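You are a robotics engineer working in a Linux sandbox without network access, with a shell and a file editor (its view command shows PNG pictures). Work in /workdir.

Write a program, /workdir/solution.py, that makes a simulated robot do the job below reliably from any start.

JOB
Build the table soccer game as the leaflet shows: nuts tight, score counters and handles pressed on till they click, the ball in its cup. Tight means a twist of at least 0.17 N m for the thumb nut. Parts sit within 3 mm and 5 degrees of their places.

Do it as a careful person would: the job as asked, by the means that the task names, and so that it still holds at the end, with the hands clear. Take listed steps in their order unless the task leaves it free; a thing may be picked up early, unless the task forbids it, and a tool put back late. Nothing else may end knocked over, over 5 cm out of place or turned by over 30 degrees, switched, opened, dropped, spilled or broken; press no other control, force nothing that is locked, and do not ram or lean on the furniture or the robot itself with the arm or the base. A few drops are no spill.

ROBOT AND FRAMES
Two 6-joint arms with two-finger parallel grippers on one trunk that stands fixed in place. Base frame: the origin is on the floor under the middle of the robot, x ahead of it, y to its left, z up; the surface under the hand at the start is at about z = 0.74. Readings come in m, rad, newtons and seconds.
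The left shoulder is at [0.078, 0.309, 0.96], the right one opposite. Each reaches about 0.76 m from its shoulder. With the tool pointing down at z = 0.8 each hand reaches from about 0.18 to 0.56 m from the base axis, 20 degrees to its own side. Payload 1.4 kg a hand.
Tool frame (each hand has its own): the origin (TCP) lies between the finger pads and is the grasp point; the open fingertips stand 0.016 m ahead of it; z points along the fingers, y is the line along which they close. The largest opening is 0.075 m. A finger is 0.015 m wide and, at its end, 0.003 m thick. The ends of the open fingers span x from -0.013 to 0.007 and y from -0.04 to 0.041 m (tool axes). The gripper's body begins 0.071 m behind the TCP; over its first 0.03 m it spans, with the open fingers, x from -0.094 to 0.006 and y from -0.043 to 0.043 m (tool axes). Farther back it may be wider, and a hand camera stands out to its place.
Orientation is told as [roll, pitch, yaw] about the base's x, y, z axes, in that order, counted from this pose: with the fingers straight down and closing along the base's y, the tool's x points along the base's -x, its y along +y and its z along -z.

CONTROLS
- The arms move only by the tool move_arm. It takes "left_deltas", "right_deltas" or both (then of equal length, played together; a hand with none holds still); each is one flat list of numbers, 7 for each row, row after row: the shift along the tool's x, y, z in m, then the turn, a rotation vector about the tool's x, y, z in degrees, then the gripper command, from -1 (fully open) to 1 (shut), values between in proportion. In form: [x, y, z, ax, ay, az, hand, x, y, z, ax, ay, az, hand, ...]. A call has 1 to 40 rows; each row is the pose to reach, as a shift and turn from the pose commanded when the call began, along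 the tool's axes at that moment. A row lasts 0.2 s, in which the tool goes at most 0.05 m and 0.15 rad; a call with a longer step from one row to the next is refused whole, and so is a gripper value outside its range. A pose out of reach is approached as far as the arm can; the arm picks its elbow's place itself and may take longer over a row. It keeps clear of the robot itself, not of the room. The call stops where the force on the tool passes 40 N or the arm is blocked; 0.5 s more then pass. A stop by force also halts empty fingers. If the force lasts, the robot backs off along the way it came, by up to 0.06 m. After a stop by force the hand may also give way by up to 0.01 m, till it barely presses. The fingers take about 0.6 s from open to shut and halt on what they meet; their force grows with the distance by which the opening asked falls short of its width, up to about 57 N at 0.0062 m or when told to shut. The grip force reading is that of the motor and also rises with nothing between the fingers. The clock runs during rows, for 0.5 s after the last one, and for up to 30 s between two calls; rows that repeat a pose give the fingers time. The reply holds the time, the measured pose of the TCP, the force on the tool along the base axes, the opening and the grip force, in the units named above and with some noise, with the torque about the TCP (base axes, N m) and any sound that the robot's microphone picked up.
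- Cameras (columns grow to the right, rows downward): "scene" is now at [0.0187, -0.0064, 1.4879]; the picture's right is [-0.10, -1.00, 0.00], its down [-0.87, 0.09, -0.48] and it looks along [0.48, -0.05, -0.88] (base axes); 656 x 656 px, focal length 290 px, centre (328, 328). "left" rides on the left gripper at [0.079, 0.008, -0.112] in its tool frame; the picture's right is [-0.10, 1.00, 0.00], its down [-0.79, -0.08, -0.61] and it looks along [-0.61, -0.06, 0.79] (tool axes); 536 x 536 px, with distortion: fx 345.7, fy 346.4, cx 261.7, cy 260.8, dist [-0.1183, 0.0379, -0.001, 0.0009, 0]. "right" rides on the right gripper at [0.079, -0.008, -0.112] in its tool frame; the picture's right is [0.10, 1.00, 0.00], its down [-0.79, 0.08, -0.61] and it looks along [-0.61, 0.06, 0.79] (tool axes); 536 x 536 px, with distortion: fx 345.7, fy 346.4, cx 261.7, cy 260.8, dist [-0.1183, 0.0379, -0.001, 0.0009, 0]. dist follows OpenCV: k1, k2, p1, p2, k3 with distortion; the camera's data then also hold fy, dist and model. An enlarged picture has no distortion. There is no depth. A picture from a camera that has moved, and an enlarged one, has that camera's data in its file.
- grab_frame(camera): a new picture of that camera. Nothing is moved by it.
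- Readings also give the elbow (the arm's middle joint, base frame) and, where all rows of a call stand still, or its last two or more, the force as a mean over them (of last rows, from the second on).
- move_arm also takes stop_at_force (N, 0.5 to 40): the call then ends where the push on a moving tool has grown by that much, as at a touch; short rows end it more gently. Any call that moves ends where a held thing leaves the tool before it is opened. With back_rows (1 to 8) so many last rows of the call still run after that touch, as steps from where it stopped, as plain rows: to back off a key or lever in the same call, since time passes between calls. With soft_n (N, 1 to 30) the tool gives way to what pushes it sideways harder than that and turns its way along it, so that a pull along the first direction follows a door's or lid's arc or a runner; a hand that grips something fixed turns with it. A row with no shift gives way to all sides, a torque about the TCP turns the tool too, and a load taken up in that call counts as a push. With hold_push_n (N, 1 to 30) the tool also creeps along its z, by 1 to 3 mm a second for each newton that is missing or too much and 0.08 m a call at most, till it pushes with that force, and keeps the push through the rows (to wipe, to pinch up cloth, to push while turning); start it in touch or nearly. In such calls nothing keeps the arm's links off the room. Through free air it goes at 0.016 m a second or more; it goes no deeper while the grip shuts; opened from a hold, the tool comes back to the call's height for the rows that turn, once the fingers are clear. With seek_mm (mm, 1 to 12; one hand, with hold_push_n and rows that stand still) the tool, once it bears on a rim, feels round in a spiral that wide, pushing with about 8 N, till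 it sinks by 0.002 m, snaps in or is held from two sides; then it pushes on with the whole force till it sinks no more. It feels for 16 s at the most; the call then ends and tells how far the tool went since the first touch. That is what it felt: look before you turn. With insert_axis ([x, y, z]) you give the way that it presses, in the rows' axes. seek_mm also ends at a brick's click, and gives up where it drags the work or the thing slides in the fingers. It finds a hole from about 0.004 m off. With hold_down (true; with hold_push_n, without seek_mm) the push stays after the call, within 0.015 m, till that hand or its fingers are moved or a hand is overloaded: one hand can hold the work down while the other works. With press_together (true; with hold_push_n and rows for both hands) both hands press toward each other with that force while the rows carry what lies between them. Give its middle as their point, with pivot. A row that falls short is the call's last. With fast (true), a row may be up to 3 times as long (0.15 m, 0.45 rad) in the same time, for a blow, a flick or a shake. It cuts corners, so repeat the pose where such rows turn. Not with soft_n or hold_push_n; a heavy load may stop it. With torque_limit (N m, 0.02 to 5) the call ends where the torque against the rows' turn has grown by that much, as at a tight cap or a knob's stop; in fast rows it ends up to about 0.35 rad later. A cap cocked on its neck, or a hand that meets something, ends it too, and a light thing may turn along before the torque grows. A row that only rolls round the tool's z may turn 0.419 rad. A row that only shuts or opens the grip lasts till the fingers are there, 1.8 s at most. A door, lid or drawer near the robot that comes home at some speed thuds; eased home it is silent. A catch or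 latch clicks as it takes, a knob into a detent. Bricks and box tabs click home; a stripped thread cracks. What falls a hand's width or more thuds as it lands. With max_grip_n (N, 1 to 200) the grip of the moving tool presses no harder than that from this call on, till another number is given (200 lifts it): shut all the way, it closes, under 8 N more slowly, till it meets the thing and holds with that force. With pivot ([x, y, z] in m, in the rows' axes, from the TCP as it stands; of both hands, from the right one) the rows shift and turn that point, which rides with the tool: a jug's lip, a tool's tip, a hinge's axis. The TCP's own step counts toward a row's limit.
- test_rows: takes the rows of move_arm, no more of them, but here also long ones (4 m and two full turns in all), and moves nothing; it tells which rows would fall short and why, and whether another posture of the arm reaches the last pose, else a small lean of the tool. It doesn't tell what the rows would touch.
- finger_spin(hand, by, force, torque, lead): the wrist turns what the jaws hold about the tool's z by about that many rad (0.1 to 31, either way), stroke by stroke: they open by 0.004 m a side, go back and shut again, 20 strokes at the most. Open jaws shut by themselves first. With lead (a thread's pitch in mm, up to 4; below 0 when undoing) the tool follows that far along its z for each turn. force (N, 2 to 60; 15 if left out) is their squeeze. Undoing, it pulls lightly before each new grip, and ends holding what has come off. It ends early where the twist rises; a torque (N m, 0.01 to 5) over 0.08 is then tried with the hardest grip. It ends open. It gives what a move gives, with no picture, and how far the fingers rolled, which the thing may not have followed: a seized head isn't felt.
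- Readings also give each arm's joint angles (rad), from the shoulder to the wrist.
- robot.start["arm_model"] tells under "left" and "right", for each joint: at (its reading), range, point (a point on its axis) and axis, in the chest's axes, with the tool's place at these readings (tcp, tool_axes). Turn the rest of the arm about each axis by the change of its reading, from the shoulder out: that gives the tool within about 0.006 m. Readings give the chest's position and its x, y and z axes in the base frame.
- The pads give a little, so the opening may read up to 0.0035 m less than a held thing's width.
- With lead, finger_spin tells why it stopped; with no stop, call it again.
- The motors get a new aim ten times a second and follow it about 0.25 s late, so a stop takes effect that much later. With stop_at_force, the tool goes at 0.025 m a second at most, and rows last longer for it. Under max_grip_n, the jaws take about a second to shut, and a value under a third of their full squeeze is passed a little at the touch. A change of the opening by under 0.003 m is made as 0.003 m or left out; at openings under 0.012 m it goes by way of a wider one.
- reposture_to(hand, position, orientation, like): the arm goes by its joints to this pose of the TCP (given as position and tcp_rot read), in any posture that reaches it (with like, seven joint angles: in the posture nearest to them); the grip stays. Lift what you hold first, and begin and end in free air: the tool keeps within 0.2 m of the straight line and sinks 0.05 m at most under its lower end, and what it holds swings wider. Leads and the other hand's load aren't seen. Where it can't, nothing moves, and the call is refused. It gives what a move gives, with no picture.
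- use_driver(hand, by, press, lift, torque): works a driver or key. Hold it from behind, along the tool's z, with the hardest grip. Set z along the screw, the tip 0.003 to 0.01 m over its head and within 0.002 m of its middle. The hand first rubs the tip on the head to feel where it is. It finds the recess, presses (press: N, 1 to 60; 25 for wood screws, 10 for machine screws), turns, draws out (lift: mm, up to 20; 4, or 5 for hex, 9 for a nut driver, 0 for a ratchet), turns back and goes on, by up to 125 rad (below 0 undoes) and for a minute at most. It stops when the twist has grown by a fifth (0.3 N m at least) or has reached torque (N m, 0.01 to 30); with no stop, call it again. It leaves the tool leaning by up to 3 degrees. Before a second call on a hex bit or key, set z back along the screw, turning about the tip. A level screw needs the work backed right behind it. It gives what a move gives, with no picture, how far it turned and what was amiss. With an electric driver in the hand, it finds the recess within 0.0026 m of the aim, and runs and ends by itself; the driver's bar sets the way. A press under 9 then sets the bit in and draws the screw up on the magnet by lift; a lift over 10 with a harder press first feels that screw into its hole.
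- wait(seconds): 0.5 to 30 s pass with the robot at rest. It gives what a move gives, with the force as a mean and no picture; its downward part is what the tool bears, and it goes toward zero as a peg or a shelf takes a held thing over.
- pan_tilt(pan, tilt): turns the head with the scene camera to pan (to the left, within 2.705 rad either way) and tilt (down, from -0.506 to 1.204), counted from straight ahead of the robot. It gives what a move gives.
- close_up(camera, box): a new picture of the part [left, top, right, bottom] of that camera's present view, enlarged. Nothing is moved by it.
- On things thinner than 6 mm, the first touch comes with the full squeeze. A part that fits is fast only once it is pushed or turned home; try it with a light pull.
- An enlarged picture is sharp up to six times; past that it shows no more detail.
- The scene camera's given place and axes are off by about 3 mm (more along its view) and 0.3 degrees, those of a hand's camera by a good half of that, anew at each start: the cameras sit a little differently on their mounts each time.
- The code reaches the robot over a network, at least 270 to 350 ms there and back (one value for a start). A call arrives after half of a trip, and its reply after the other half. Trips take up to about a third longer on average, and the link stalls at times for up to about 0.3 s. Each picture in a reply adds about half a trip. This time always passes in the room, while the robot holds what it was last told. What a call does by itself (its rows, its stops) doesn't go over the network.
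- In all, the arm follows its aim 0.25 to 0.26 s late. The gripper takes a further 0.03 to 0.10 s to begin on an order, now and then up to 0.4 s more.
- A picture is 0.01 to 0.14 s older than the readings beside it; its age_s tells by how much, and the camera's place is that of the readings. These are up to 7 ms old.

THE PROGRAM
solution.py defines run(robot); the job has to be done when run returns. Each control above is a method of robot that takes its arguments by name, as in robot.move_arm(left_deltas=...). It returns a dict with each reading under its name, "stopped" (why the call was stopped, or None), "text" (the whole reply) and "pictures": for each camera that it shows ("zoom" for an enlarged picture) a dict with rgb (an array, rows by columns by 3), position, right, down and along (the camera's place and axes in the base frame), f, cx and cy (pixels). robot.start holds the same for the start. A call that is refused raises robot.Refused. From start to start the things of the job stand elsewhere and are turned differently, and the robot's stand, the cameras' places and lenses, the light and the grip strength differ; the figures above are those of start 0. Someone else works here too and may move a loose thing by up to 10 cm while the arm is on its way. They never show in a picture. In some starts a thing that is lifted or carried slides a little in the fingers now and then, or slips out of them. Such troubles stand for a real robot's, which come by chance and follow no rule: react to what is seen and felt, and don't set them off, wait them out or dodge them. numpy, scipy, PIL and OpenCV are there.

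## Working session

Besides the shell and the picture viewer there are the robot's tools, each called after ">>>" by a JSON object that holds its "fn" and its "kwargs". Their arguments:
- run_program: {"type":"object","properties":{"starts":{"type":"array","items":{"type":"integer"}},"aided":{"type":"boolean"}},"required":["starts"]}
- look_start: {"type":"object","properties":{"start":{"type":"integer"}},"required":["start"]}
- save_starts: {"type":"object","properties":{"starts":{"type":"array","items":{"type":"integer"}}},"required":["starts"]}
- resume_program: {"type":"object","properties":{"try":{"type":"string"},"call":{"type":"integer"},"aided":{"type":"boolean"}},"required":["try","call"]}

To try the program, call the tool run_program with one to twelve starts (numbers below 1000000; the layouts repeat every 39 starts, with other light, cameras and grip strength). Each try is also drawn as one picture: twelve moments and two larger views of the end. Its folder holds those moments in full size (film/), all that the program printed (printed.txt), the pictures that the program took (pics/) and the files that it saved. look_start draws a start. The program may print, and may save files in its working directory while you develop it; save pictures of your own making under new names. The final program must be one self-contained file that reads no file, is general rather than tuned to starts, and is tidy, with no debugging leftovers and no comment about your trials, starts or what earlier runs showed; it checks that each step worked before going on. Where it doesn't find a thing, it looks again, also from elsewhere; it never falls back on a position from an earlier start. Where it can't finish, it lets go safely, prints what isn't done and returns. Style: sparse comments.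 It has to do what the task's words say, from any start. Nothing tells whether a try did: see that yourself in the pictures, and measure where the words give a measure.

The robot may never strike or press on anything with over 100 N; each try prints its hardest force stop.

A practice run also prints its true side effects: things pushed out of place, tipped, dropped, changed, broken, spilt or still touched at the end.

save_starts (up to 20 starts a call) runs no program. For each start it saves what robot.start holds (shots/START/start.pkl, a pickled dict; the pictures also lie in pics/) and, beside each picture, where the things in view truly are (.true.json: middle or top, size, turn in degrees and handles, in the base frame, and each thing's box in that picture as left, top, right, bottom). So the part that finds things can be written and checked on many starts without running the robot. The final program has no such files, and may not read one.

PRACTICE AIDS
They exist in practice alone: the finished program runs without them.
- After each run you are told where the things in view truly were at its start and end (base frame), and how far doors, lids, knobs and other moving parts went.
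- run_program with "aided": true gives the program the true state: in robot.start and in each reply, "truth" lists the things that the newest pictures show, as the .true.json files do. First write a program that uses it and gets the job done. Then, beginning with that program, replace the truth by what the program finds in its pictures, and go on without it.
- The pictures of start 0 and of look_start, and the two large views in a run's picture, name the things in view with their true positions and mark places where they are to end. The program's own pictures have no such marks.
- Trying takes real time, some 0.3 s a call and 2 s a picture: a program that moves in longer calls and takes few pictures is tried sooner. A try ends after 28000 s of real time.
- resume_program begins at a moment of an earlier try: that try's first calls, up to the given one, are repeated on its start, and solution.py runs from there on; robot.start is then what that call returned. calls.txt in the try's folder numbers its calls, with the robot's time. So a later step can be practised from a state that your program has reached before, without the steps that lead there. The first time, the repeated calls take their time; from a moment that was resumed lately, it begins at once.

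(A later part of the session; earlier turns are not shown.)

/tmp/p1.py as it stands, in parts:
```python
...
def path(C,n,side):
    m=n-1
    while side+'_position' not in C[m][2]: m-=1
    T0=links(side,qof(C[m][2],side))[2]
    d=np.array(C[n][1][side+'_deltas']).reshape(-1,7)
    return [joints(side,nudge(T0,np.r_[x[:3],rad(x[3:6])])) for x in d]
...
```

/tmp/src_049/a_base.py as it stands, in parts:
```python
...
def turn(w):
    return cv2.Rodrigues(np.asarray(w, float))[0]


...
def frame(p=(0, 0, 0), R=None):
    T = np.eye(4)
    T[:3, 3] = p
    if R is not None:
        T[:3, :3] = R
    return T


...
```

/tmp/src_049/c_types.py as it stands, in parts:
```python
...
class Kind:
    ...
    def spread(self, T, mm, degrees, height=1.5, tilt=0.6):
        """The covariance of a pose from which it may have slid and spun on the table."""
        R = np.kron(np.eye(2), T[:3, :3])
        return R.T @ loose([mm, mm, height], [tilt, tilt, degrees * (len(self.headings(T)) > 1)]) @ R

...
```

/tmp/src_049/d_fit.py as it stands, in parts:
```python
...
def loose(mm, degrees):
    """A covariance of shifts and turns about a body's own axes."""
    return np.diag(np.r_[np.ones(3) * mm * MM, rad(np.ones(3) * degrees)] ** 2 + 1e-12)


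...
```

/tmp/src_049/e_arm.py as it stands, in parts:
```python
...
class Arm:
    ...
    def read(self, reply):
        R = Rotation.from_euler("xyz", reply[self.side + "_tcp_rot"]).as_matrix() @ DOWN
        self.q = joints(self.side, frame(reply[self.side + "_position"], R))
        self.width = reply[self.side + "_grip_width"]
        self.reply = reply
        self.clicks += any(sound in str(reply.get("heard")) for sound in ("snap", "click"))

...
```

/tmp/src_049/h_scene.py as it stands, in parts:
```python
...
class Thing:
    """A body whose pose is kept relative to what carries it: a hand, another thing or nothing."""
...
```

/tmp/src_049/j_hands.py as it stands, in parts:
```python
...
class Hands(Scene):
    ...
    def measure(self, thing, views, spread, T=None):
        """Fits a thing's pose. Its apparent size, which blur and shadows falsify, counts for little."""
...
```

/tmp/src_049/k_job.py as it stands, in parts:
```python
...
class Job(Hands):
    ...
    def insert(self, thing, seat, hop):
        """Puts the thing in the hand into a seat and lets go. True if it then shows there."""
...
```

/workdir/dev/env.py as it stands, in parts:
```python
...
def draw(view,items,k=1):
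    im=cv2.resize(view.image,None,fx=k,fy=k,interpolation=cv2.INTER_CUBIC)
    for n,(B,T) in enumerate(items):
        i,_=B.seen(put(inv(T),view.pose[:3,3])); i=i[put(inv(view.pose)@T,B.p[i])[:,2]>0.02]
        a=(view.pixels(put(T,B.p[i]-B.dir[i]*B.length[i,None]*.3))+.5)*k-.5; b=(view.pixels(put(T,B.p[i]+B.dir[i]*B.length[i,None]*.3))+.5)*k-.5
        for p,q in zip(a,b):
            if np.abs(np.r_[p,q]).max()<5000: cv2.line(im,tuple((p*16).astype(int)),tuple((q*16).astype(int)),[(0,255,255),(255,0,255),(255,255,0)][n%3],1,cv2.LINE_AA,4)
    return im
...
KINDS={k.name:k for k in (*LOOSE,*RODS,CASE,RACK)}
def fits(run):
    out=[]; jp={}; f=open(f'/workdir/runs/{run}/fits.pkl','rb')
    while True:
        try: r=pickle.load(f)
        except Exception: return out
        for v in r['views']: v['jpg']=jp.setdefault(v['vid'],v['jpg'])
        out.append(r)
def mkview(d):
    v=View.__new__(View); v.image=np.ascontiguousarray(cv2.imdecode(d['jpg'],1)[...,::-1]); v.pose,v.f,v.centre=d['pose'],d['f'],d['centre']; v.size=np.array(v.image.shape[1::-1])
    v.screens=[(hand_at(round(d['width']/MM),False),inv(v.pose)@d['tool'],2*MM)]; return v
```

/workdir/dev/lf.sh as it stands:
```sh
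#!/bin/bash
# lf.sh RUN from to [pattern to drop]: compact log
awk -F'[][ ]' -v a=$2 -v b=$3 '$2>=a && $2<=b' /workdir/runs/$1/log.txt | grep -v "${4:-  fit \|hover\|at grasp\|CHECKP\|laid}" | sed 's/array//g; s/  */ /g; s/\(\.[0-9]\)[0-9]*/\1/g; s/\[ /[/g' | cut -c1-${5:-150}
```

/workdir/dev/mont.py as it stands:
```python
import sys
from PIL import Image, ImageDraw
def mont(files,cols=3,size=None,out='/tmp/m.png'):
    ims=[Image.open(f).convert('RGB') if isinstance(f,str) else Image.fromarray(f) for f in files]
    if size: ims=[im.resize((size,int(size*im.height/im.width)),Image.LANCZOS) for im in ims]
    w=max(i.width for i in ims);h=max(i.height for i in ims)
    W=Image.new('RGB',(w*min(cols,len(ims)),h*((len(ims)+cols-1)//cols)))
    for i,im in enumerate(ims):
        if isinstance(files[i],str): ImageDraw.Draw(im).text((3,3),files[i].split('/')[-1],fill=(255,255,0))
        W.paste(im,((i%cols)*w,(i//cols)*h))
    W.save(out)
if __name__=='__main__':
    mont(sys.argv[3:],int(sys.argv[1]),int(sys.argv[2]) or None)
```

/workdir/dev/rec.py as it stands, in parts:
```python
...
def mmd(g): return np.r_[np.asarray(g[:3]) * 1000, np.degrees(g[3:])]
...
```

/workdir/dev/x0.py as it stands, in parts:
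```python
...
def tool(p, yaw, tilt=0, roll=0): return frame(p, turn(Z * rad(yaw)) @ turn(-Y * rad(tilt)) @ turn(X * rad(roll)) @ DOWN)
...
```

```bash
cd /workdir; cat /tmp/s3.py /tmp/v2.py; sed -n 60,90p dev/env.py; dev/lf.sh 049_start31 560 760 "hover\|at grasp\|CHECKP" | head -120
```

```text
import re,glob,numpy as np
# rails: tilt in the hand after the carry
for f in sorted(glob.glob('/workdir/runs/04[3-9]*/log.txt')):
    L=open(f).read().split('\n'); out=[]
    for i,l in enumerate(L):
        m=re.search(r'width (\S+) 18\.0',l)
        if m:
            c=[]
            for x in L[i+1:i+6]:
                if 'fit side rail' in x:
                    v=np.array(re.search(r'\[([^\]]*)\]',x.split('fit side rail')[1]).group(1).split(),float); c.append(f"{v[4]:.1f}({x.split(']')[2].split()[0]})")
                elif 'STOPPED' in x: c.append('DROP'); break
                elif c: break
            out.append(f"w{float(m.group(1)):.1f} "+'/'.join(c))
    print(f.split('/')[3],' | '.join(out))
import sys; sys.path.insert(0,'/workdir/dev')
from env import *
run=sys.argv[1]; a,b=int(sys.argv[2]),int(sys.argv[3]); kind=sys.argv[4]; F=[r for r in fits(run) if a<=r['n']<=b]; ims=[]
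for n in sorted({r['n'] for r in F}):
    rs=[r for r in F if r['n']==n and kind in r['kind']]
    if rs:
        r=max(rs,key=lambda r:r['score']); v=mkview(r['views'][0]); items=[(KINDS[r['kind']].body,r['pose'])]+[(CASE.body,q['pose']) for q in F if q['n']==n and q['kind']=='case' and kind!='case'][-1:]
        im=draw(v,items,1); cv2.putText(im,f"{n} {r['score']:.2f}",(5,30),0,1,(255,255,0),2); ims.append(im)
mont(ims[:int(sys.argv[5])],4,350)
        for v in r['views']: v['jpg']=jp.setdefault(v['vid'],v['jpg'])
        out.append(r)
def mkview(d):
    v=View.__new__(View); v.image=np.ascontiguousarray(cv2.imdecode(d['jpg'],1)[...,::-1]); v.pose,v.f,v.centre=d['pose'],d['f'],d['centre']; v.size=np.array(v.image.shape[1::-1])
    v.screens=[(hand_at(round(d['width']/MM),False),inv(v.pose)@d['tool'],2*MM)]; return v
[563 1272s] try 2 lag 1.4 twist 0.1 width 23.1 57.5 [0.0, 0.0, 0.1]
[564 1274s] try 4 lag 2.2 twist 0.2 width 22.8 57.8 [0.1, -0.0, 0.2]
[565 1276s] try 6 lag 2.4 twist 0.3 width 22.8 57.8 [0.0, -0.0, 0.2]
[569 1278s] fit case [-0.3 -0.2 1.1 0.2 -0.3 -0.3] 0.9 = 0.9 1 308
[569 1278s] fit thumb nut [0.1 0.2 -0.0 0.4 0.6 0. ] 0.7 = 0.5 1 52
[569 1278s] stroke 6 miss [-1.0 -0.0 -0.8] twist 0.3 slipped 0 height 3.4 score 0.7
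[574 1289s] try 2 lag 0.7 twist 0.0 width 22.8 58.0 [0.0, -0.1, 0.0]
[575 1295s] run lag 0.7 width 23.1 19.6 [-0.0, 0.0, 0.0]
[579 1298s] fit case [0.7 0.5 -0.6 0. 0.3 -0.0] 0.9 = 0.8 1 214
[579 1298s] fit thumb nut [-0.2 0.2 -0.8 -1.3 0.0 0. ] 0.7 = 0.5 1 53
[579 1298s] stroke 7 miss [1. 1.1 0.6] twist 0.0 slipped 0 height 2.6 score 0.7
[584 1311s] try 2 lag 0.5 twist -0.0 width 23.8 58.1 [0.3, -0.3, 0.0]
[585 1317s] run lag 0.8 width 24.1 18.8 [0.0, 0.1, 0.0]
[589 1320s] fit case [-0.0 -0.2 -0.0 -0.0 -0.0 0.0] 0.9 = 0.8 1 214
[589 1320s] fit thumb nut [-0.1 0.2 -0.5 -0.5 0.4 -0. ] 0.6 = 0.4 1 50
[589 1320s] stroke 8 miss [0.1 -0.0 -0.7] twist -0.0 slipped 0 height 2.1 score 0.6
[595 1337s] try 2 lag 0.5 twist -0.0 width 23.4 57.8 [-0.1, 0.0, -0.0]
[596 1343s] run lag 0.8 width 23.8 19.2 [0.0, -0.1, 0.0]
[600 1346s] fit case [-0.0 0.1 -0.0 0.0 -0. 0.0] 0.9 = 0.8 1 210
[600 1346s] fit thumb nut [-0.2 0.1 -0.6 0.1 0.1 0. ] 0.8 = 0.6 1 44
[600 1346s] stroke 9 miss [-0.0 -0.7 -0.7] twist -0.0 slipped 0 height 1.4 score 0.8
[605 1359s] try 2 lag 0.5 twist -0.0 width 22.8 57.7 [-0.1, 0.1, -0.0]
[606 1364s] STOPPED move_arm stopped in row 12 (right hand): the held thing left the tool; the commanded pose is now the measured one
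[606 1364s] run lag 0.0 width 0.0 44.0 [-0.0, 0.0, -0.0]
[611 1368s] fit case [-1.1 -0.8 0.0 -0.1 0.0 0.0] 0.9 = 0.8 1 313
[611 1368s] fit thumb nut [-0.4 0.1 -0.2 1.2 -0.3 0. ] 0.6 = 0.4 1 49
[611 1368s] stroke 10 miss [-0.4 -0.4 0.4] twist -0.0 slipped 0 height 1.2 score 0.6
[616 1380s] try 2 lag 1.8 twist 0.2 width 23.8 58.1 [-0.2, 0.1, 0.1]
[617 1382s] try 4 lag 2.4 twist 0.3 width 23.8 57.9 [-0.2, 0.1, 0.2]
[621 1385s] fit case [1.1 0.2 0.6 0.5 -0.1 -0.1] 0.9 = 0.8 1 333
[621 1385s] fit thumb nut [0.1 0.3 -0.0 0.0 -0.0 -0. ] 0.9 = 0.8 1 49
[621 1385s] stroke 11 miss [0.1 -0.0 0.5] twist 0.3 slipped 0 height 1.1 score 0.9
[621 1385s] DONE thumb nut
[621 1385s] route thumb nut 2 hops 8.2 left 68 checks [445. -75.] tilts 45.0 45.0
[621 1385s] route thumb nut 1 hops 2.0 right 50 checks [504.9 -380.9] tilts 0.0 0.0
[621 1385s] route thumb nut 1 hops 2.1 right 50 checks [504.9 -380.9] tilts 0.0 0.0
[623 1396s] fit thumb nut [1.8 0.3 0.1 -0.5 -0.0 0. ] 0.8 = 0.7 1 51
[627 1404s] fit thumb nut [-1.3 1.6 -0.1 -0.2 -0.0 0. ] 0.7 = 0.6 1 48
[630 1412s] width 24.1 24.6 [-0.1 -0.0 0.7 -0.3 -0.0 0.0]
[633 1418s] fit case [0.1 -0.8 -0.9 -0.4 0.1 0.0] 0.9 = 0.9 1 308
[633 1418s] fit thumb nut [0.4 0.0 -0.0 -0.9 -0.8 0.0] 0.8 = 0.7 1 50
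[636 1423s] fit case [-0.8 2.4 -0.1 -0. -0.0 0.4 ] 0.9 = 0.9 0.9 300
[636 1423s] fit thumb nut [0.3 0.0 -0. -0.9 -0.8 0.0] 0.8 = 0.6 1 44
[636 1423s] peck 0 sunk -11.7 track [-0.7 -5.4 8.5] off [7.5 -3.2 17.6 0.0 -0.5 -0.8]
[639 1428s] fit case [-0.4 0.0 -0.5 -0.2 0.1 -0.0] 0.9 = 0.9 0.9 302
[639 1428s] fit thumb nut [0.4 -0.0 -0.0 -1.0 -0.9 0.0] 0.8 = 0.7 1 51
[639 1428s] peck 0 sunk -12.0 track [2.3 -4.6 8.3 ] off [4.8 1.2 17.9 0.9 -0.7 -0.2]
[642 1432s] fit case [-0.0 -0.0 -0.1 0.0 0.0 0.0] 0.9 = 0.9 0.9 307
[642 1432s] fit thumb nut [0.4 -0.1 0.0 -1.4 -1.2 0.0] 0.8 = 0.7 1 50
[642 1432s] peck 0 sunk -12.1 track [3.2 -3.5 8.5] off [3.7 2.3 18.0 0.9 -0.9 -0.1]
[645 1438s] fit case [0.0 -0.1 -0.9 -0. 0.0 0.0] 0.9 = 0.9 0.9 308
[645 1438s] fit thumb nut [0.7 -0.3 0.5 -1.4 -1.3 0.0] 0.7 = 0.6 1 40
[645 1438s] peck 7 sunk -12.1 track [4.7 -0.7 10.3] off [1.5 4.7 18.1 1.7 -0.3 -0.3]
[648 1444s] fit case [0.4 -4.1 0.1 -0.2 0.1 -0.4] 0.8 = 0.8 0.8 365
[648 1444s] fit thumb nut [1.8 -1.6 1.5 -0.2 -0.5 0. ] 0.6 = 0.4 1 30
[648 1444s] fit thumb nut [2.0 -1.7 -0.7 -3.2 -3.2 0.1] 0.6 = 0.4 1 32
[648 1444s] peck 7 sunk 5.9 track [10.4 15.9 -1.6] off [-19.2 14.7 0.5 4.0 3.4 1.6]
[651 1450s] fit case [0.2 0.1 0.0 -0.1 -0.1 0.0] 0.9 = 0.9 0.9 342
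[651 1450s] fit thumb nut [2.1 -1.5 1.4 -0.6 -0.6 0.1] 0.6 = 0.4 1 32
[651 1450s] fit thumb nut [1.0 -0.5 -1.8 -4.8 -4.7 0.2] 0.7 = 0.5 1 34
[651 1450s] peck 7 sunk 4.4 track [4.9 12.6 -3.2 ] off [-11.1 8.5 1.8 2.4 2.7 0.8]
[654 1456s] fit case [0.1 -0.4 -0.1 -0.0 0.0 -0. ] 0.9 = 0.8 0.9 347
[654 1456s] fit thumb nut [2.2 -1.5 1.4 -0.7 -0.6 0.1] 0.7 = 0.5 1 37
[654 1456s] peck 7 sunk 4.0 track [2.9 8.8 -3.7] off [-7.9 5.8 2.2 2.5 2.4 0.5 ]
[657 1462s] fit case [-0.4 0.5 -0.0 0.0 0.0 0.0] 0.9 = 0.8 0.9 319
[657 1462s] fit thumb nut [2.3 -1.5 1.4 -0.6 -0.5 0.2 ] 0.6 = 0.4 1 31
[657 1462s] fit thumb nut [1.1 -0.7 -2.0 -2.6 -2.3 0.2] 0.7 = 0.5 1 33
[657 1462s] peck 7 sunk 2.6 track [2.3 2.9 -2.1] off [-3.0 2.5 3.5 2.6 2.1 -0.0]
[660 1468s] fit case [0.0 0.8 0.2 0. -0. 0.1] 0.9 = 0.8 0.9 324
[660 1468s] fit thumb nut [2.3 -1.5 1.4 -0.4 -0.2 0.2 ] 0.6 = 0.4 1 32
[660 1468s] fit thumb nut [0.9 -0.6 -1.7 -0.9 -0.7 0.2] 0.6 = 0.4 1 31
[660 1468s] peck 7 sunk 2.6 track [1.0 3.0 -2.1] off [-2.7 3. 3.4 2.6 2.5 -0.0]
[663 1474s] fit case [-0.1 -0.3 -0.1 0. -0. -0.0] 0.9 = 0.8 0.9 319
[663 1474s] fit thumb nut [2.3 -1.5 1.4 -0.5 -0.4 0.2] 0.7 = 0.4 1 32
[663 1474s] fit thumb nut [0.9 -0.6 -1.6 -1.1 -0.9 0.2] 0.7 = 0.4 1 32
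[663 1474s] peck 7 sunk 2.6 track [2.4 3.2 -2.3] off [-2.5 2.8 3.4 2.8 2.5 0.0]
[666 1480s] fit case [-0.0 0.0 0.0 -0. 0.0 0.0] 0.9 = 0.8 0.9 319
[666 1480s] fit thumb nut [2.3 -1.5 1.4 -0.6 -0.4 0.2] 0.6 = 0.4 1 32
[666 1480s] fit thumb nut [0.8 -0.6 -1.6 -1. -0.8 0.2] 0.7 = 0.4 1 31
[666 1480s] peck 7 sunk 2.7 track [2.0 0.3 -2.3] off [-2.5 2.7 3.3 3.0 2.2 -0.0]
[669 1486s] fit case [0.4 -0.9 0.0 -0.0 0. -0.1] 0.9 = 0.8 0.9 316
[669 1486s] fit thumb nut [2.3 -1.4 1.4 -0.6 -0.4 0.2 ] 0.7 = 0.5 1 33
[669 1486s] peck 7 sunk 2.6 track [0.0 1.9 -2.3] off [-2.3 2.8 3.4 2.4 2.5 0.1]
[672 1492s] fit case [-0.1 -0.0 -0.1 -0.0 0.0 -0.0] 0.9 = 0.9 0.9 326
[672 1492s] fit thumb nut [2.3 -1.5 1.4 -0.6 -0.4 0.2] 0.6 = 0.4 1 32
[672 1492s] fit thumb nut [0.8 -0.6 -1.7 -1.4 -1.2 0.3 ] 0.7 = 0.4 1 31
[672 1492s] peck 7 sunk 2.6 track [3.3 2.1 -2.3 ] off [-2.3 2.3 3.5 3.6 2.5 0.2]
[675 1498s] fit case [0.0 0.0 -0.0 0.0 -0.0 0.0] 0.9 = 0.8 0.9 325
[675 1498s] fit thumb nut [2.3 -1.4 1.4 -0.7 -0.5 0.1] 0.7 = 0.5 1 33
[675 1498s] peck 7 sunk 2.7 track [0.2 0.5 -2.2] off [-2.3 2.7 3.3 2.5 2.2 -0.2 ]
[678 1504s] fit case [0.3 -0.7 0.1 -0.0 0. -0.1] 0.8 = 0.8 0.9 324
[678 1504s] fit thumb nut [2.2 -1.4 1.4 -0.5 -0.3 0.1] 0.7 = 0.4 1 32
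[678 1504s] fit thumb nut [0.8 -0.6 -1.8 -2.7 -2.5 0.2] 0.6 = 0.4 1 31
[678 1504s] peck 7 sunk 2.6 track [1.2 2.7 -2.1] off [-1.5 2.2 3.5 3.4 3.1 0.3]
[681 1510s] fit case [-0.4 0.4 -0.1 0.0 0.0 0.0] 0.9 = 0.9 0.9 324
[681 1510s] fit thumb nut [2.2 -1.4 1.4 -0.8 -0.5 0.1] 0.7 = 0.4 1 33
[681 1510s] peck 7 sunk 2.6 track [2.5 -0.0 -2.4] off [-1.8 1.8 3.4 3.3 2.2 -0.1]
[684 1516s] fit case [0.4 0.1 0.1 0.0 -0.0 -0.0] 0.9 = 0.9 0.9 315
[684 1516s] fit thumb nut [2.1 -1.5 1.4 -0.6 -0.5 0.1] 0.7 = 0.4 1 33
[684 1516s] peck 7 sunk 4.6 track [-2.8 -1.2 -4.3] off [0.2 0.2 1.4 2.5 2.1 0.1]
[684 1516s] slide 1.4 [0.2 0.2 1.4 2.5 2.1 0.1]
[689 1522s] fit case [0.0 1.3 2.2 0.2 -0.1 0.0] 0.9 = 0.9 0.9 359
[689 1522s] fit thumb nut [0.4 -0.2 0.7 -0.3 -1.9 0.9 ] 0.8 = 0.7 1 74
[689 1522s] fit thumb nut [0.2 -0.1 1.1 -0.4 -1.9 4.2] 0.8 = 0.7 1 72
[689 1522s] seated thumb nut [0.4 -0.2 0.7 -0.3 -1.9 0.9 ] 0.8
[689 1522s] stroke right 240 0.0
[695 1544s] try 2 lag 0.3 twist -0.0 width 23.1 57.7 [-0.1, -0.4, 0.0]
[696 1549s] run lag 0.6 width 23.4 18.8 [0.1, 0.1, 0.0]
[700 1552s] fit case [-0.1 0.3 -0.3 0.2 -0.3 0.1] 0.9 = 0.8 0.9 292
[700 1552s] fit thumb nut [0.2 0.0 -0.5 -0.9 0.4 0. ] 0.8 = 0.7 1 80
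[700 1552s] stroke 0 miss [1.1 0.2 -0.2 ] twist -0.0 slipped 0 height 6.3 score 0.8
[706 1569s] try 2 lag 0.9 twist 0.0 width 23.8 57.8 [-0.0, 0.1, 0.0]
[707 1574s] run lag 0.8 width 24.1 19.2 [-0.0, 0.0, 0.0]
[711 1577s] fit case [0.1 0.4 -0.2 -0.1 -0.0 0.0] 0.9 = 0.9 0.9 288
[711 1577s] fit thumb nut [0.2 0.0 -0.5 -0.8 0.4 -0. ] 0.8 = 0.7 1 82
[711 1577s] stroke 1 miss [-0.4 -0.0 0.8] twist 0.0 slipped 0 height 5.7 score 0.8
[717 1594s] try 2 lag 0.6 twist 0.0 width 23.1 58.0 [-0.0, -0.3, 0.1]
[718 1599s] run lag 0.7 width 23.4 18.7 [0.0, 0.0, 0.0]
[722 1602s] fit case [0.0 0.0 -0.1 -0.0 0.0 0. ] 0.9 = 0.9 0.9 292
[722 1602s] fit thumb nut [0.2 0.0 -0.5 -0.8 0.8 0. ] 0.8 = 0.7 1 78
```

```bash
cd /workdir; cat > /tmp/s4.py <<'E'
import re,glob,numpy as np
tot=0
for f in sorted(glob.glob('/workdir/runs/04[489]*/log.txt')):
    L=open(f).read().split('\n'); out=[]; kind=None; n=0
    for i,l in enumerate(L):
        m=re.search(r'\]   fit (.*?) \[',l)
        if m and m.group(1)!='case': kind=m.group(1)
        m=re.search(r'\[(\d+) .*width (\S+) (\S+) \[',l)
        if m and kind and abs(float(m.group(2))-float(m.group(3)))<5 and float(m.group(3))!=15:
            c=[]; n+=1
            for x in L[i+1:i+8]:
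                if 'fit '+kind in x:
                    v=np.array(re.search(r'\[([^\]]*)\]',x.split('fit '+kind)[1]).group(1).split(),float); c.append((float(x.split(']')[2].split()[0]),v,x.split()[0]))
                    if len(c)==2: break
                elif 'left the tool' in x and not c: out.append(f"{m.group(1)} {kind} DROP {x.split('row')[1][:3]}"); break
                elif c or 'route' in x: break
            if c:
                c=[a for a in c if a[2]==c[0][2]]
                s,v,_=max(c,key=lambda a:a[0])
                if 'ball' not in kind and (s<0.55 or np.linalg.norm(v[:3])>3.5 or np.abs(v[3:]).max()>5): out.append(f"{m.group(1)} {kind} {s:.2f} {np.round(v).astype(int).tolist()}")
    tot+=n
    print(f.split('/')[3],n); 
    for o in out: print('     ',o)
print(tot)
E
python3 /tmp/s4.py
```

```text
044_start18 33
      159 goal 0.27 [-2, 1, 0, 0, -4, 0]
      614 red attack rod 0.51 [1, -2, 0, -1, 0, 0]
      641 red defense rod 0.49 [0, -1, 0, 0, -1, -1]
      696 blue defense rod 0.44 [0, -1, 0, 1, -1, -1]
      753 blue attack rod 0.51 [0, -1, 0, 0, -1, -1]
044_start19 31
      300 blue defense rod 0.41 [1, -1, 1, -1, -1, -1]
      351 blue attack rod 0.69 [1, -8, 3, -10, 0, 0]
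044_start20 40
      181 red defense rod 0.64 [0, -3, -4, 1, -1, 0]
      206 blue defense rod 0.54 [-1, -4, -2, -1, -1, 0]
      1154 red score counter 0.90 [-2, 0, -4, 0, 1, 1]
044_start21 45
      125 goal 0.74 [0, 1, -4, -1, 0, 0]
      149 red attack rod 0.50 [0, -3, -1, 0, 0, 0]
044_start22 23
      270 blue defense rod 0.54 [-1, -1, 0, 0, -1, 0]
044_start23 22
      508 blue defense rod 0.43 [0, -1, -1, 0, 0, -1]
      662 thumb nut 0.50 [-1, -1, -1, 1, 0, 0]
044_start24 40
044_start25 22
      182 red attack rod 0.52 [0, -4, 2, -3, -1, 0]
      305 blue defense rod 0.53 [1, -2, -1, -1, -1, 0]
      450 side rail DROP  6 
044_start26 24
044_start49 43
048_start40 74
      218 goal 0.41 [0, -1, 1, 0, 0, 0]
      235 goal 0.06 [0, -2, 1, 0, 0, 3]
      508 side rail 0.23 [0, 1, 2, 0, -1, 0]
      911 thumb nut 0.53 [0, 0, -1, 1, 0, 0]
048_start44 41
      163 goal 0.88 [0, -2, -4, -1, 0, 0]
      188 red attack rod 0.74 [-1, -3, 3, -4, 0, 0]
      1107 blue score counter DROP  6 
      1211 handle 0.94 [0, -8, 0, 0, 0, 0]
048_start54 50
      333 blue attack rod 0.67 [1, -9, 1, -6, 0, 0]
048_start55 43
      181 goal 0.89 [1, -1, -3, -1, 0, 0]
      225 red attack rod 0.72 [1, 0, -4, 0, -1, 0]
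      411 side rail 0.85 [-1, 1, 3, 0, 1, 0]
048_start57 32
      170 handle 0.82 [-1, 1, -3, 0, 0, 0]
      391 side rail DROP  8 
048_start58 47
      217 goal 0.16 [1, 2, -1, -2, 1, -1]
      324 blue defense rod 0.68 [2, -9, 0, -11, -2, 1]
      376 blue attack rod 0.68 [1, -4, -5, 1, 0, 0]
      1218 blue score counter 0.89 [-1, -2, -3, 0, 1, 0]
048_start61 40
048_start62 78
      394 side rail 0.84 [5, -1, 2, 0, -1, 0]
      694 thumb nut DROP  1 
048_start64 62
      182 red attack rod 0.69 [1, -10, -1, -2, -1, 0]
048_start65 44
      369 side rail 0.62 [0, -1, 3, 0, -2, 0]
049_start100 46
      364 blue defense rod 0.68 [1, -5, -1, -2, -1, 0]
049_start27 71
      303 blue attack rod 0.65 [1, -2, 10, -10, 0, 1]
      329 blue defense rod 0.65 [0, -6, -4, 1, -2, 0]
      400 side rail DROP  11
049_start28 46
      368 side rail 0.69 [0, 1, 6, 0, 2, -1]
049_start29 3
      77 goal DROP  8 
049_start30 49
      198 red attack rod 0.73 [-1, -3, -2, -1, -1, 0]
      267 blue defense rod 0.64 [-2, -3, -2, -1, -1, -1]
      368 blue attack rod 0.87 [0, 0, -4, 0, 1, 0]
      392 side rail 0.73 [0, -1, 4, 0, -2, -1]
049_start31 66
      428 side rail 0.77 [0, 2, 14, 0, -15, 1]
      450 side rail 0.45 [1, -1, 0, 0, 0, 0]
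049_start79 20
049_start80 44
049_start83 19
      560 thumb nut 0.42 [0, 1, 1, 0, 0, 0]
      686 handle 0.53 [-1, 3, 0, 0, 0, 0]
049_start96 50
      168 goal 0.32 [-1, 0, 0, 0, 0, -1]
1248
```

```bash
cd /workdir; dev/lf.sh 048_start57 380 520 | head -40; echo ......; dev/lf.sh 044_start25 440 560 | head -30; echo ......; dev/lf.sh 049_start27 390 520 | head -40; ls runs/049_start27 | tr '\n' ' '
```

```text
[382 829s] seated blue attack rod [0.3 0.0 -0.2 0.3 -0.8 0.0] 0.8
[382 829s] DONE blue attack rod
[382 829s] route side rail 2 hops 6.2 left 10 checks [355. 135.] tilts 0.0 0.0
[382 829s] route side rail 1 hops 4.3 right 6 checks [453.9 -226.5] tilts 15.0 15.0
[391 854s] width 17.0 18.0 [0.3 -0.4 1.1 -0.2 -0.1 0.1 ]
[392 856s] STOPPED move_arm stopped in row 8 (right hand): the held thing left the tool; the commanded pose is now the measured one
[394 858s] TROUBLE the side rail was dropped
[406 874s] offer side rail [625.7 -459.1 746. ] 162 0.3 0.3 False
[410 882s] offer side rail [625.7 -459.1 746. ] 162 0.3 0.3 False
[410 882s] found side rail [625.7 -459.1 746. ] 162 0.3
[412 888s] route side rail 2 hops 6.2 left 10 checks [355. 135.] tilts 0.0 0.0
[412 888s] route side rail 1 hops 3.7 right 6 checks [452.9 -227.3 ] tilts 15.0 15.0
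[422 912s] width 17.0 18.0 [1.7 0.7 2.2 -0.1 -0. 0.0]
[428 922s] peck 0 sunk -2.4 track [-0.7 -0.1 -0.1] off [0.5 0.4 26.3 -0.0 -0.3 -0.2]
[431 928s] peck 8 sunk 8.3 track [-0.0 -0.3 -8.4] off [0.4 0.2 15.6 0.2 -0.0 0.0]
[431 928s] slide 15.7 [0.4 0.2 15.6 0.2 -0.0 0.0]
[434 931s] slide 2.7 [-0.8 0.5 2.7 0.4 0.2 0.2]
[435 934s] slide 1.4 [-0.1 0.5 1.3 0.0 0.3 0.0]
[440 939s] seated side rail [-0.8 -0.1 -0.6 0.7 -0.3 0.2] 0.7
[440 939s] DONE side rail
[440 939s] route side rail 1 hops 3.1 left 6 checks [409.0 -55.2] tilts 0.0 0.0
[450 964s] width 17.3 18.0 [-0.3 0.7 -1.3 -0.0 0.3 -0.1]
[456 973s] peck 0 sunk -5.6 track [2.5 -1.1 2.5] off [-0.4 -3.6 29.5 -0.3 0.4 -0.2 ]
[459 978s] peck 0 sunk -1.6 track [0.9 0.4 -0.7] off [1.1 0.1 25.5 -0.0 -0.2 0.2 ]
[462 984s] peck 8 sunk 10.1 track [-0.1 -0.7 -6.5] off [-0.2 -0.5 13.9 0.3 1.9 0.0]
[462 984s] slide 13.9 [-0.2 -0.5 13.9 0.3 1.9 0.0]
[463 988s] slide -0.7 [-0.8 -0.8 -0.6 0.0 0.5 -0.0]
[468 992s] seated side rail [1.1 0.0 -0.1 -0.0 -0.2 0.3] 0.9
[468 992s] DONE side rail
[468 992s] route thumb nut 1 hops 2.0 right 50 checks [328.3 -260.8] tilts 0.0 0.0
[468 992s] route thumb nut 2 hops 8.2 left 180 checks [400. 60.] tilts 45.0 45.0
[468 992s] route thumb nut 2 hops 4.8 left 54 checks [385. 90.] tilts 7.0 7.0
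[468 992s] route thumb nut 2 hops 6.5 left 54 checks [385. 90.] tilts 35.0 35.0
[478 1024s] width 23.3 24.6 [0.2 -0.9 1.3 0.3 -0.0 -0.1]
[484 1032s] peck 0 sunk -3.7 track [-0.0 -0.8 0.4] off [-0.2 1.1 9.7 0.2 -0.0 -0.0]
[487 1038s] peck 7 sunk 5.5 track [-0.1 0.2 -5.8] off [0.2 0.1 0.4 0.8 0.1 0.3]
[487 1038s] slide 0.5 [0.2 0.1 0.4 0.8 0.1 0.3]
[492 1043s] seated thumb nut [-0.0 0.3 0.4 2.6 1.5 -4.8] 0.7
[492 1043s] stroke right 246 0.0
[497 1060s] try 2 lag 0.6 twist 0.0 width 24.0 58.7 [-0.0, -0.0, 0.0]
......
[442 986s] route side rail 1 hops 4.9 right 12 checks [397.4 -258.7] tilts 25.0 25.0
[450 1005s] width 16.8 18.0 [0.1 0.0 0.0 0.1 0.1 -0.1]
[451 1007s] STOPPED move_arm stopped in row 6 (right hand): the held thing left the tool; the commanded pose is now the measured one
[453 1009s] TROUBLE the side rail was dropped
[464 1028s] offer side rail [481.2 143.6 746. ] 62 0.5 False
[464 1028s] found side rail [481.2 143.6 746. ] 62 0.5
[467 1036s] route side rail 1 hops 4.9 right 12 checks [395.4 -257.9] tilts 25.0 25.0
[475 1057s] width 16.8 18.0 [0.0 1.3 -0.5 0.1 0.0 -0.0]
[481 1068s] peck 0 sunk -3.2 track [-1.5 -0.3 -1.0] off [-1.4 -2.8 27.2 -0.2 -0.4 -0.4]
[484 1073s] peck 0 sunk -0.7 track [-0.3 -0.3 -0.2] off [-0.4 0.5 24.7 -0.2 0.8 0.2]
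[487 1080s] peck 8 sunk 5.9 track [-0.6 -0.3 -7.5] off [-0.2 -0.7 18.0 0.1 -0.7 -0.2]
[487 1080s] slide 18.1 [-0.2 -0.7 18.0 0.1 -0.7 -0.2]
[488 1083s] slide 0.9 [1.4 -1.0 0.9 -0.5 -0.4 0.0]
[493 1088s] seated side rail [0.1 -0. -0.1 -0.1 -0.2 0.4] 0.9
[493 1088s] DONE side rail
[493 1088s] route thumb nut 1 hops 2.1 right 50 checks [530.4 -244.3] tilts 0.0 0.0
[493 1088s] route thumb nut 1 hops 4.3 right 50 checks [530.4 -244.3] tilts 22.0 22.0
[493 1088s] route thumb nut 1 hops 2.3 right 112 checks [530.4 -244.3] tilts 0.0 0.0
[493 1088s] route thumb nut 1 hops 4.2 right 50 checks [530.4 -244.3] tilts 25.0 25.0
[502 1112s] width 24.1 24.6 [-0.9 0.3 -0.1 -0.3 -0.0 0.1]
[508 1122s] peck 0 sunk -4.3 track [0.8 -1.5 1.5] off [4.3 -1.1 10.3 -0.1 -0.4 -0.2]
[511 1127s] peck 0 sunk -4.3 track [0.4 0.7 0.9] off [-0.4 1.2 10.3 0.3 0.0 0. ]
[514 1132s] peck 7 sunk 4.4 track [-0.5 -0.1 -4.6] off [-0.1 0.1 1.5 -0.7 -0.9 -0.2]
[514 1132s] slide 1.6 [-0.1 0.1 1.5 -0.7 -0.9 -0.2]
[519 1138s] seated thumb nut [0.4 -0.1 0.5 -0.4 -1.3 -6.9] 0.8
[519 1138s] stroke right 234 7.0
[528 1162s] stroke 0 miss [-0.5 -0.9 -2.7] width 23.5 lag 0.6 twist -0.0 squeeze 36 height 6.1 score 0.7
[536 1179s] stroke 1 miss [0.8 3.5 3.1] width 23.5 lag 0.5 twist -0.0 squeeze 36 height 5.7 score 0.7
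[544 1195s] stroke 2 miss [1.2 1.3 0.1] width 23.8 lag 0.7 twist 0.0 squeeze 36 height 5.1 score 0.7
[552 1212s] stroke 3 miss [0.7 1.2 1.3 ] width 23.8 lag 0.7 twist 0.0 squeeze 36 height 4.4 score 0.7
......
[390 851s] route side rail 1 hops 3.1 right 6 checks [383.0 -297.8] tilts 7.0 7.0
[400 878s] width 16.9 18.0 [0.1 0.1 -0.2 0.0 0. -0.0]
[401 882s] STOPPED move_arm stopped in row 11 (right hand): the held thing left the tool; the commanded pose is now the measured one
[403 884s] TROUBLE the side rail was dropped
[414 903s] offer side rail [303.3 141.2 746. ] 78 0.2 0.2 False
[418 911s] offer side rail [303.5 142.6 746. ] 78 0.2 0.2 False
[422 921s] found side rail [303.2 142.7 752.0] 78 0.2
[425 929s] route side rail 1 hops 2.9 right 6 checks [380.5 -296.3 ] tilts 0.0 0.0
[434 951s] width 11.2 18.0 [1.6 -0.0 -0.0 0.0 -0.0 -0.1]
[444 970s] offer side rail [301.0 142.3 746. ] 78 0.1 0.1 False
[450 982s] offer side rail [300.9 141.6 746. ] 78 0.1 0.1 False
[462 1012s] offer side rail [300.9 141.6 746. ] 78 0.1 0.1 False
[466 1023s] found side rail [300.0 142.1 751.4] 78 0.1
[466 1023s] route side rail 1 hops 4.1 right 42 checks [380.5 -296.3 ] tilts 0.0 0.0
[476 1048s] width 11.1 18.0 [0.7 -0.3 -1.0 0.0 0.1 -0. ]
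[486 1067s] offer side rail [299.2 142.9 746. ] 78 0.1 0.1 False
[492 1079s] offer side rail [299.2 142.9 746. ] 78 0.1 0.1 False
[504 1108s] offer side rail [299.2 142.9 746. ] 78 0.1 0.1 False
[508 1118s] found side rail [304.1 142.5 739.3] 78 0.1
calls.txt film film.png fits.pkl log.txt pics printed.txt solution.py state0065.pkl state0100.pkl state0180.pkl state0241.pkl state0293.pkl state0320.pkl state0346.pkl state0374.pkl state1447.pkl state1616.pkl state1751.pkl state1909.pkl state2072.pkl state2118.pkl state2190.pkl state2415.pkl state2507.pkl state2615.pkl state2716.pkl tape00.pkl tape01.pkl tape02.pkl tape03.pkl tape04.pkl tape05.pkl tape06.pkl tape07.pkl tape08.pkl tape09.pkl tape10.pkl tape11.pkl tape12.pkl tape13.pkl tape14.pkl tape15.pkl tape16.pkl tape17.pkl tape18.pkl 
```

```bash
cd /workdir; cat > /tmp/s5.py <<'E'
import re,glob,numpy as np,collections
S=collections.defaultdict(list)
for f in sorted(glob.glob('/workdir/runs/04[89]*/log.txt')):
    t=open(f).read()
    w=np.array([float(x) for x in re.findall(r'try 2 lag \S+ twist \S+ width (\S+)',t)])
    if len(w): print(f.split('/')[3],len(w),np.round(np.sort(w)[:4],1),np.median(w), 'lost', t.count('case is not where'))
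    L=t.split('\n')
    for i,l in enumerate(L):
        m=re.search(r'seated (.*?) \[([^\]]*)\] (\S+)',l)
        if m:
            k=m.group(1); k='rod' if k.endswith('rod') and 'handle' not in k else k.split()[0] if 'handle' in k else k.split()[-1]
            again=any('seated '+m.group(1) in x for x in L[i+1:i+8])
            if not again: S[k].append(float(m.group(3)))
for k,v in S.items(): print(k,len(v),np.round(np.percentile(v,[0,5,10,25,50]),2))
E
python3 /tmp/s5.py; grep -h TROUBLE runs/04[89]*/log.txt | sed 's/^\[[^]]*\]//' | sort | uniq -c | sort -rn
```

```text
048_start40 193 [22.8 22.8 22.8 22.8] 23.6 lost 0
048_start44 43 [22.7 22.7 22.9 22.9] 23.4 lost 0
048_start54 42 [22.8 22.8 23.  23. ] 23.4 lost 0
048_start55 45 [22.6 22.8 22.8 22.8] 23.4 lost 0
048_start57 43 [22.8 22.8 22.8 22.8] 23.8 lost 0
048_start58 43 [22.8 22.8 22.8 22.8] 23.4 lost 0
048_start61 32 [22.9 22.9 22.9 22.9] 23.3 lost 0
048_start62 43 [22.7 22.7 22.7 22.7] 23.0 lost 0
048_start64 45 [22.7 22.7 22.7 22.7] 23.0 lost 0
048_start65 43 [22.9 22.9 22.9 22.9] 23.5 lost 0
049_start100 44 [22.6 22.9 22.9 22.9] 23.2 lost 0
049_start27 43 [22.6 22.8 22.8 22.8] 23.6 lost 0
049_start28 43 [22.9 22.9 22.9 22.9] 23.7 lost 0
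049_start30 44 [22.9 22.9 22.9 23. ] 23.8 lost 0
049_start31 49 [22.4 22.4 22.8 22.8] 23.4 lost 1
049_start79 44 [22.7 22.7 22.7 22.9] 23.7 lost 0
049_start80 42 [22.9 22.9 22.9 22.9] 23.8 lost 0
049_start83 12 [19.9 22.8 23.5 23.5] 23.8 lost 3
049_start96 44 [22.9 22.9 22.9 23.1] 23.5 lost 0
goal 35 [0.5  0.73 0.89 0.96 1.01]
rod 169 [0.76 0.79 0.8  0.83 0.85]
rail 37 [0.56 0.6  0.73 0.8  0.86]
nut 73 [0.7  0.72 0.74 0.77 0.81]
counter 28 [0.89 0.9  0.9  0.91 0.92]
handle 54 [0.45 0.94 0.96 0.97 0.99]
ball 12 [0.91 0.92 0.92 0.93 0.97]
     38  TROUBLE the way for the case could not be cleared
     14  TROUBLE it did not go in
     12  TROUBLE it did not click
     11  TROUBLE it cannot be brought to its place
      9  TROUBLE a ball was not found
      8  TROUBLE it does not stay in its place
      8  TROUBLE a side rail was not found
      4  TROUBLE the case is not where it was
      4  TROUBLE it does not get tight
      2  TROUBLE the side rail was dropped
      2  TROUBLE a move was cut short
      1  TROUBLE the thumb nut was dropped
      1  TROUBLE the goal was dropped
      1  TROUBLE the blue score counter was dropped
```

```bash
cd /workdir; dev/lf.sh 049_start31 420 480 "hover\|at grasp\|CHECKP" | head -70; OMP_NUM_THREADS=1 python3 /tmp/v2.py 049_start31 428 470 rail 8
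```

```text
[423 965s] fit side rail [0.3 0.6 -0.4 0.4 -0. 0.0] 0.7 = 0.6 1 100
[425 969s] fit side rail [0.0 0. -0. 0.1 0.0 0.0] 0.7 = 0.6 1 100
[428 978s] width 17.2 18.0 [0.4 0.8 0.4 0.1 -0.1 0.2]
[431 984s] fit case [-1.0 -2.3 0.7 0.2 -0.0 -0.0] 0.2 = 0.1 0.4 46
[431 984s] fit case [10.5 -15.7 -6.3 -0.0 0.4 -0.8] 0.2 = 0.1 0.6 98
[431 984s] TROUBLE the case is not where it was
[435 993s] fit side rail [1.1 -0.0 -0.0 -0.1 0.3 0.2] 0.4 = 0.2 1 20
[435 993s] fit side rail [-0.0 1.5 14.1 -0.1 -14.5 1.3] 0.7 = 0.6 1 32
[436 997s] laid [4.3 6.9 27.2 0.9 -0.1 1.6]
[441 1006s] fit case [-10.0 0.1 -1.7 -0.0 0.7 -1.2] 0.2 = 0.1 0.6 80
[441 1006s] route side rail 1 hops 3.6 right 30 checks [376.5 -344.9] tilts 15.0 15.0
[443 1011s] fit side rail [0. 4.4 -0. 0.7 -0.0 0.6 ] 0.7 = 0.5 1 75
[447 1018s] fit side rail [-1.5 0.4 -0.1 -0. -0.1 0.7] 0.5 = 0.3 1 38
[450 1027s] width 18.2 18.0 [-0.0 0.6 0.7 0.1 0.0 0.0]
[453 1032s] fit case [1.8 1.6 -0.0 -0.2 -0.0 -0.0] 0.9 = 0.9 1 331
[453 1032s] fit side rail [0.5 -0.7 -0.1 0.0 0.2 0.1] 0.4 = 0.2 1 32
[453 1032s] fit side rail [-4.9 -0.7 1.0 0.0 -3.1 0.1] 0.4 = 0.1 1 32
[456 1037s] fit case [0.0 0.5 -0.1 0.0 -0.0 0.0] 0.9 = 0.9 1 364
[456 1037s] fit side rail [0.3 -0.8 -0.0 0.0 0.2 0.0] 0.4 = 0.2 1 32
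[456 1037s] fit side rail [2.0 -0.0 -1.4 -0.1 5.9 -0.0] 0.5 = 0.3 1 46
[456 1037s] peck 0 sunk -0.6 track [-1.3 0.1 -0.9] off [0.3 -0.8 24.6 -0.2 6.2 -0.2]
[459 1044s] fit case [0.3 -0.3 0.0 -0.0 0.0 -0.1 ] 0.8 = 0.8 0.9 304
[459 1044s] fit side rail [-0.1 0.0 -0.0 -0.0 0.3 0.0] 0.6 = 0.3 1 70
[459 1044s] fit side rail [-3.2 0.0 -0.0 0.0 2.7 0.0] 0.5 = 0.3 1 47
[459 1044s] peck 8 sunk 5.9 track [-2.5 1.5 -4.4] off [-3.1 2.1 18.1 -0.1 1.3 0.8]
[459 1044s] slide 18.1 [-3.1 2.1 18.1 -0.1 1.3 0.8]
[462 1048s] fit case [0.2 -1.9 -0.4 -0.0 0.1 -0.3] 0.9 = 0.8 0.9 298
[462 1048s] fit side rail [0.0 1.2 -0.0 0.5 0.0 0.0] 0.6 = 0.3 1 57
[462 1048s] fit side rail [-1.6 1.2 -2.5 0.6 4.0 0.0] 0.6 = 0.4 1 66
[462 1048s] slide 4.2 [2.5 2.0 4.2 0.4 -0.5 0.5]
[465 1052s] fit case [-0.2 -0.4 0.1 -0.0 0.0 0.0] 0.9 = 0.8 0.9 292
[465 1052s] fit side rail [-0.5 1.2 -0.4 0.6 0.8 0.0] 0.6 = 0.3 0.9 59
[465 1052s] fit side rail [-2.7 0. -1.5 0.1 2.3 -0.0] 0.6 = 0.3 1 61
[465 1052s] slide 3.2 [2.1 0.5 3.2 0.6 0.1 -0.1 ]
[468 1058s] fit case [-0.7 0.9 -0.3 0.0 0.0 0.1] 0.8 = 0.8 0.8 325
[468 1058s] fit side rail [0.7 1.2 -0.4 0.6 0.7 0.0] 0.6 = 0.3 0.9 57
[468 1058s] fit side rail [-1.1 -0.1 -1.4 0.2 1.8 -0.0] 0.5 = 0.3 0.9 37
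[468 1058s] slide 4.1 [4.1 -1.9 4.0 0.1 -1.2 -0.3]
[469 1064s] slide -0.8 [-6.7 -1.2 -0.8 -0.0 0.4 -0.1]
[474 1070s] fit case [1.3 -0.1 1.3 0.1 -0.2 0.0] 0.8 = 0.7 0.9 316
[474 1070s] fit side rail [-0.4 -1.4 -0.2 0.2 -0.0 -0.1] 0.5 = 0.3 0.8 81
[474 1070s] fit side rail [-5.6 -1.3 22.6 -0.1 0.0 -0.1] 0.6 = 0.5 0.7 170
[474 1070s] seated side rail [-0.4 -1.4 -0.2 0.2 -0.0 -0.1] 0.5
[474 1070s] DONE side rail
[474 1070s] route thumb nut 2 hops 8.1 left 74 checks [430. -75.] tilts 45.0 45.0
[474 1070s] route thumb nut 1 hops 2.0 right 50 checks [300.8 -137.7] tilts 0.0 0.0
[474 1070s] route thumb nut 1 hops 2.0 right 52 checks [300.8 -137.7] tilts 0.0 0.0
[474 1070s] route thumb nut 1 hops 2.0 right 50 checks [300.8 -137.7] tilts 0.0 0.0
[476 1080s] fit thumb nut [-0.0 0.9 -0.0 -0.5 -0.1 0. ] 0.8 = 0.6 1 49
[480 1087s] fit thumb nut [0.6 0.9 0.0 -0.1 0.1 0. ] 0.7 = 0.5 1 43
```

View /tmp/m.png

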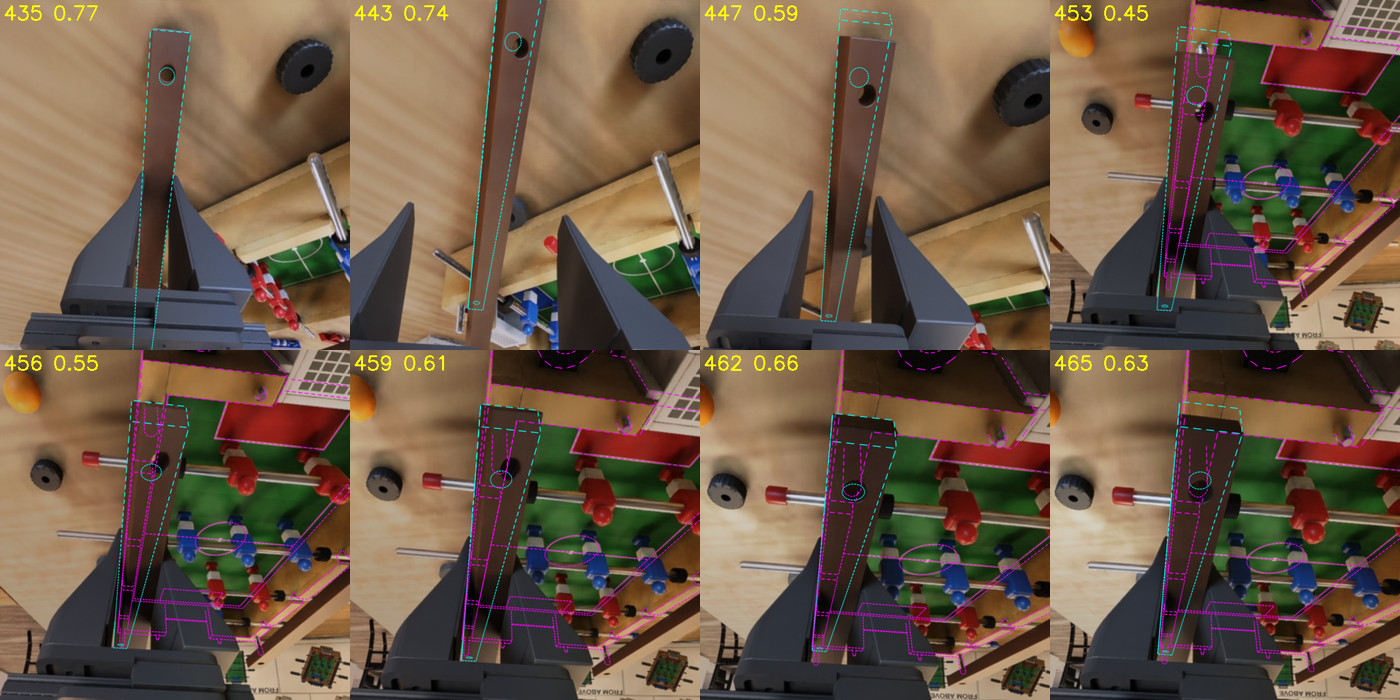

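```bash
cd /workdir; cp -r src /tmp/src_049b 2>/dev/null; cat > /tmp/f1.py <<'E'
import sys; sys.path.insert(0,'/workdir/dev')
from env import *
log=lambda *a:None
def setup(r):
    S=Job.__new__(Job); S.arms=[type('A',(),{})()]; S.things=[Thing(KINDS[k],T) for k,T in r['others']]
    return S
F=fits('049_start31'); ims=[]
for n in (435,453,456,443,447):
    r=[r for r in F if r['n']==n and 'rail' in r['kind']][0]
    S=setup(r); views=[mkview(v) for v in r['views']]; tool=r['views'][0]['tool']
    th=Thing(RAIL,r['T0']); 
    if n in (443,447):
        res=[(a,S.measure(th,views,RAIL.spread(r['T0'],6,4,8,8),r['T0'])) for a in (0,)]
    else:
        gripped=inv(tool)@r['T0']; pinch=inv(gripped)@frame(PAD)
        J=np.kron(np.eye(2),pinch[:3,:3]); J[:3,3:]=np.cross(np.eye(3),pinch[:3,3])@pinch[:3,:3]
        far=J@loose([5,1,5],[0.7,6,1])@J.T
        res=[(a,S.measure(th,views,far,tool@frame(PAD,turn(Y*a))@frame(-PAD)@gripped)) for a in (0,0.2,-0.2,0.4,-0.4)]
    for a,f in res: print(n,a,mmd(gap(r['T0'],f.pose)),round(f.score,2),round(f.edges,2),round(f.count))
    f=max(res,key=lambda x:x[1].score)[1]; ims.append(draw(views[0],[(RAIL.body,f.pose)]))
mont(ims,5,350)
E
OMP_NUM_THREADS=1 python3 /tmp/f1.py | grep -v "^  fit"
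```

```text
435 0 [  0.09   1.61  13.67  -0.1  -14.32   1.34] 0.78 0.6 33
435 0.2 [ 2.31  1.31  2.33  0.09 -6.81  1.17] 0.62 0.38 25
435 -0.2 [ -1.93   0.95  21.13  -0.51 -18.54   0.94] 0.75 0.56 41
435 0.4 [ -6.18   0.57 -27.77   0.02  16.98   0.74] 0.4 0.16 13
435 -0.4 [ -6.89  -0.44  31.06   0.04 -25.37   0.11] 0.84 0.7 39
453 0 [-5.   -0.64  1.    0.01 -2.99  0.18] 0.44 0.19 31
453 0.2 [  0.12  -0.66 -10.8   -0.08  11.04   0.14] 0.5 0.28 42
453 -0.2 [ -7.18  -0.56  16.59  -0.   -12.87   0.24] 0.5 0.25 37
453 0.4 [ -9.14  -0.79 -22.5   -0.15  19.89   0.09] 0.55 0.3 42
453 -0.4 [ -6.1   -0.58  26.64  -0.04 -24.84   0.24] 0.53 0.28 30
456 0 [-2.75 -0.74  1.77  0.   -4.74  0.12] 0.47 0.22 35
456 0.2 [ -0.64  -0.66 -11.39  -0.06  11.75   0.13] 0.55 0.3 45
456 -0.2 [ -5.46  -0.66  16.85   0.   -14.24   0.17] 0.53 0.28 38
456 0.4 [ -8.17  -0.76 -21.53  -0.02  19.05   0.07] 0.55 0.31 43
456 -0.4 [ -8.13  -0.71  24.95  -0.   -22.03   0.16] 0.54 0.29 32
443 0 [-1.99 10.75 21.56 -9.9  10.55  7.6 ] 0.45 0.2 29
447 0 [  1.65  10.43   6.53 -15.36  -2.23   4.12] 0.5 0.25 31
```

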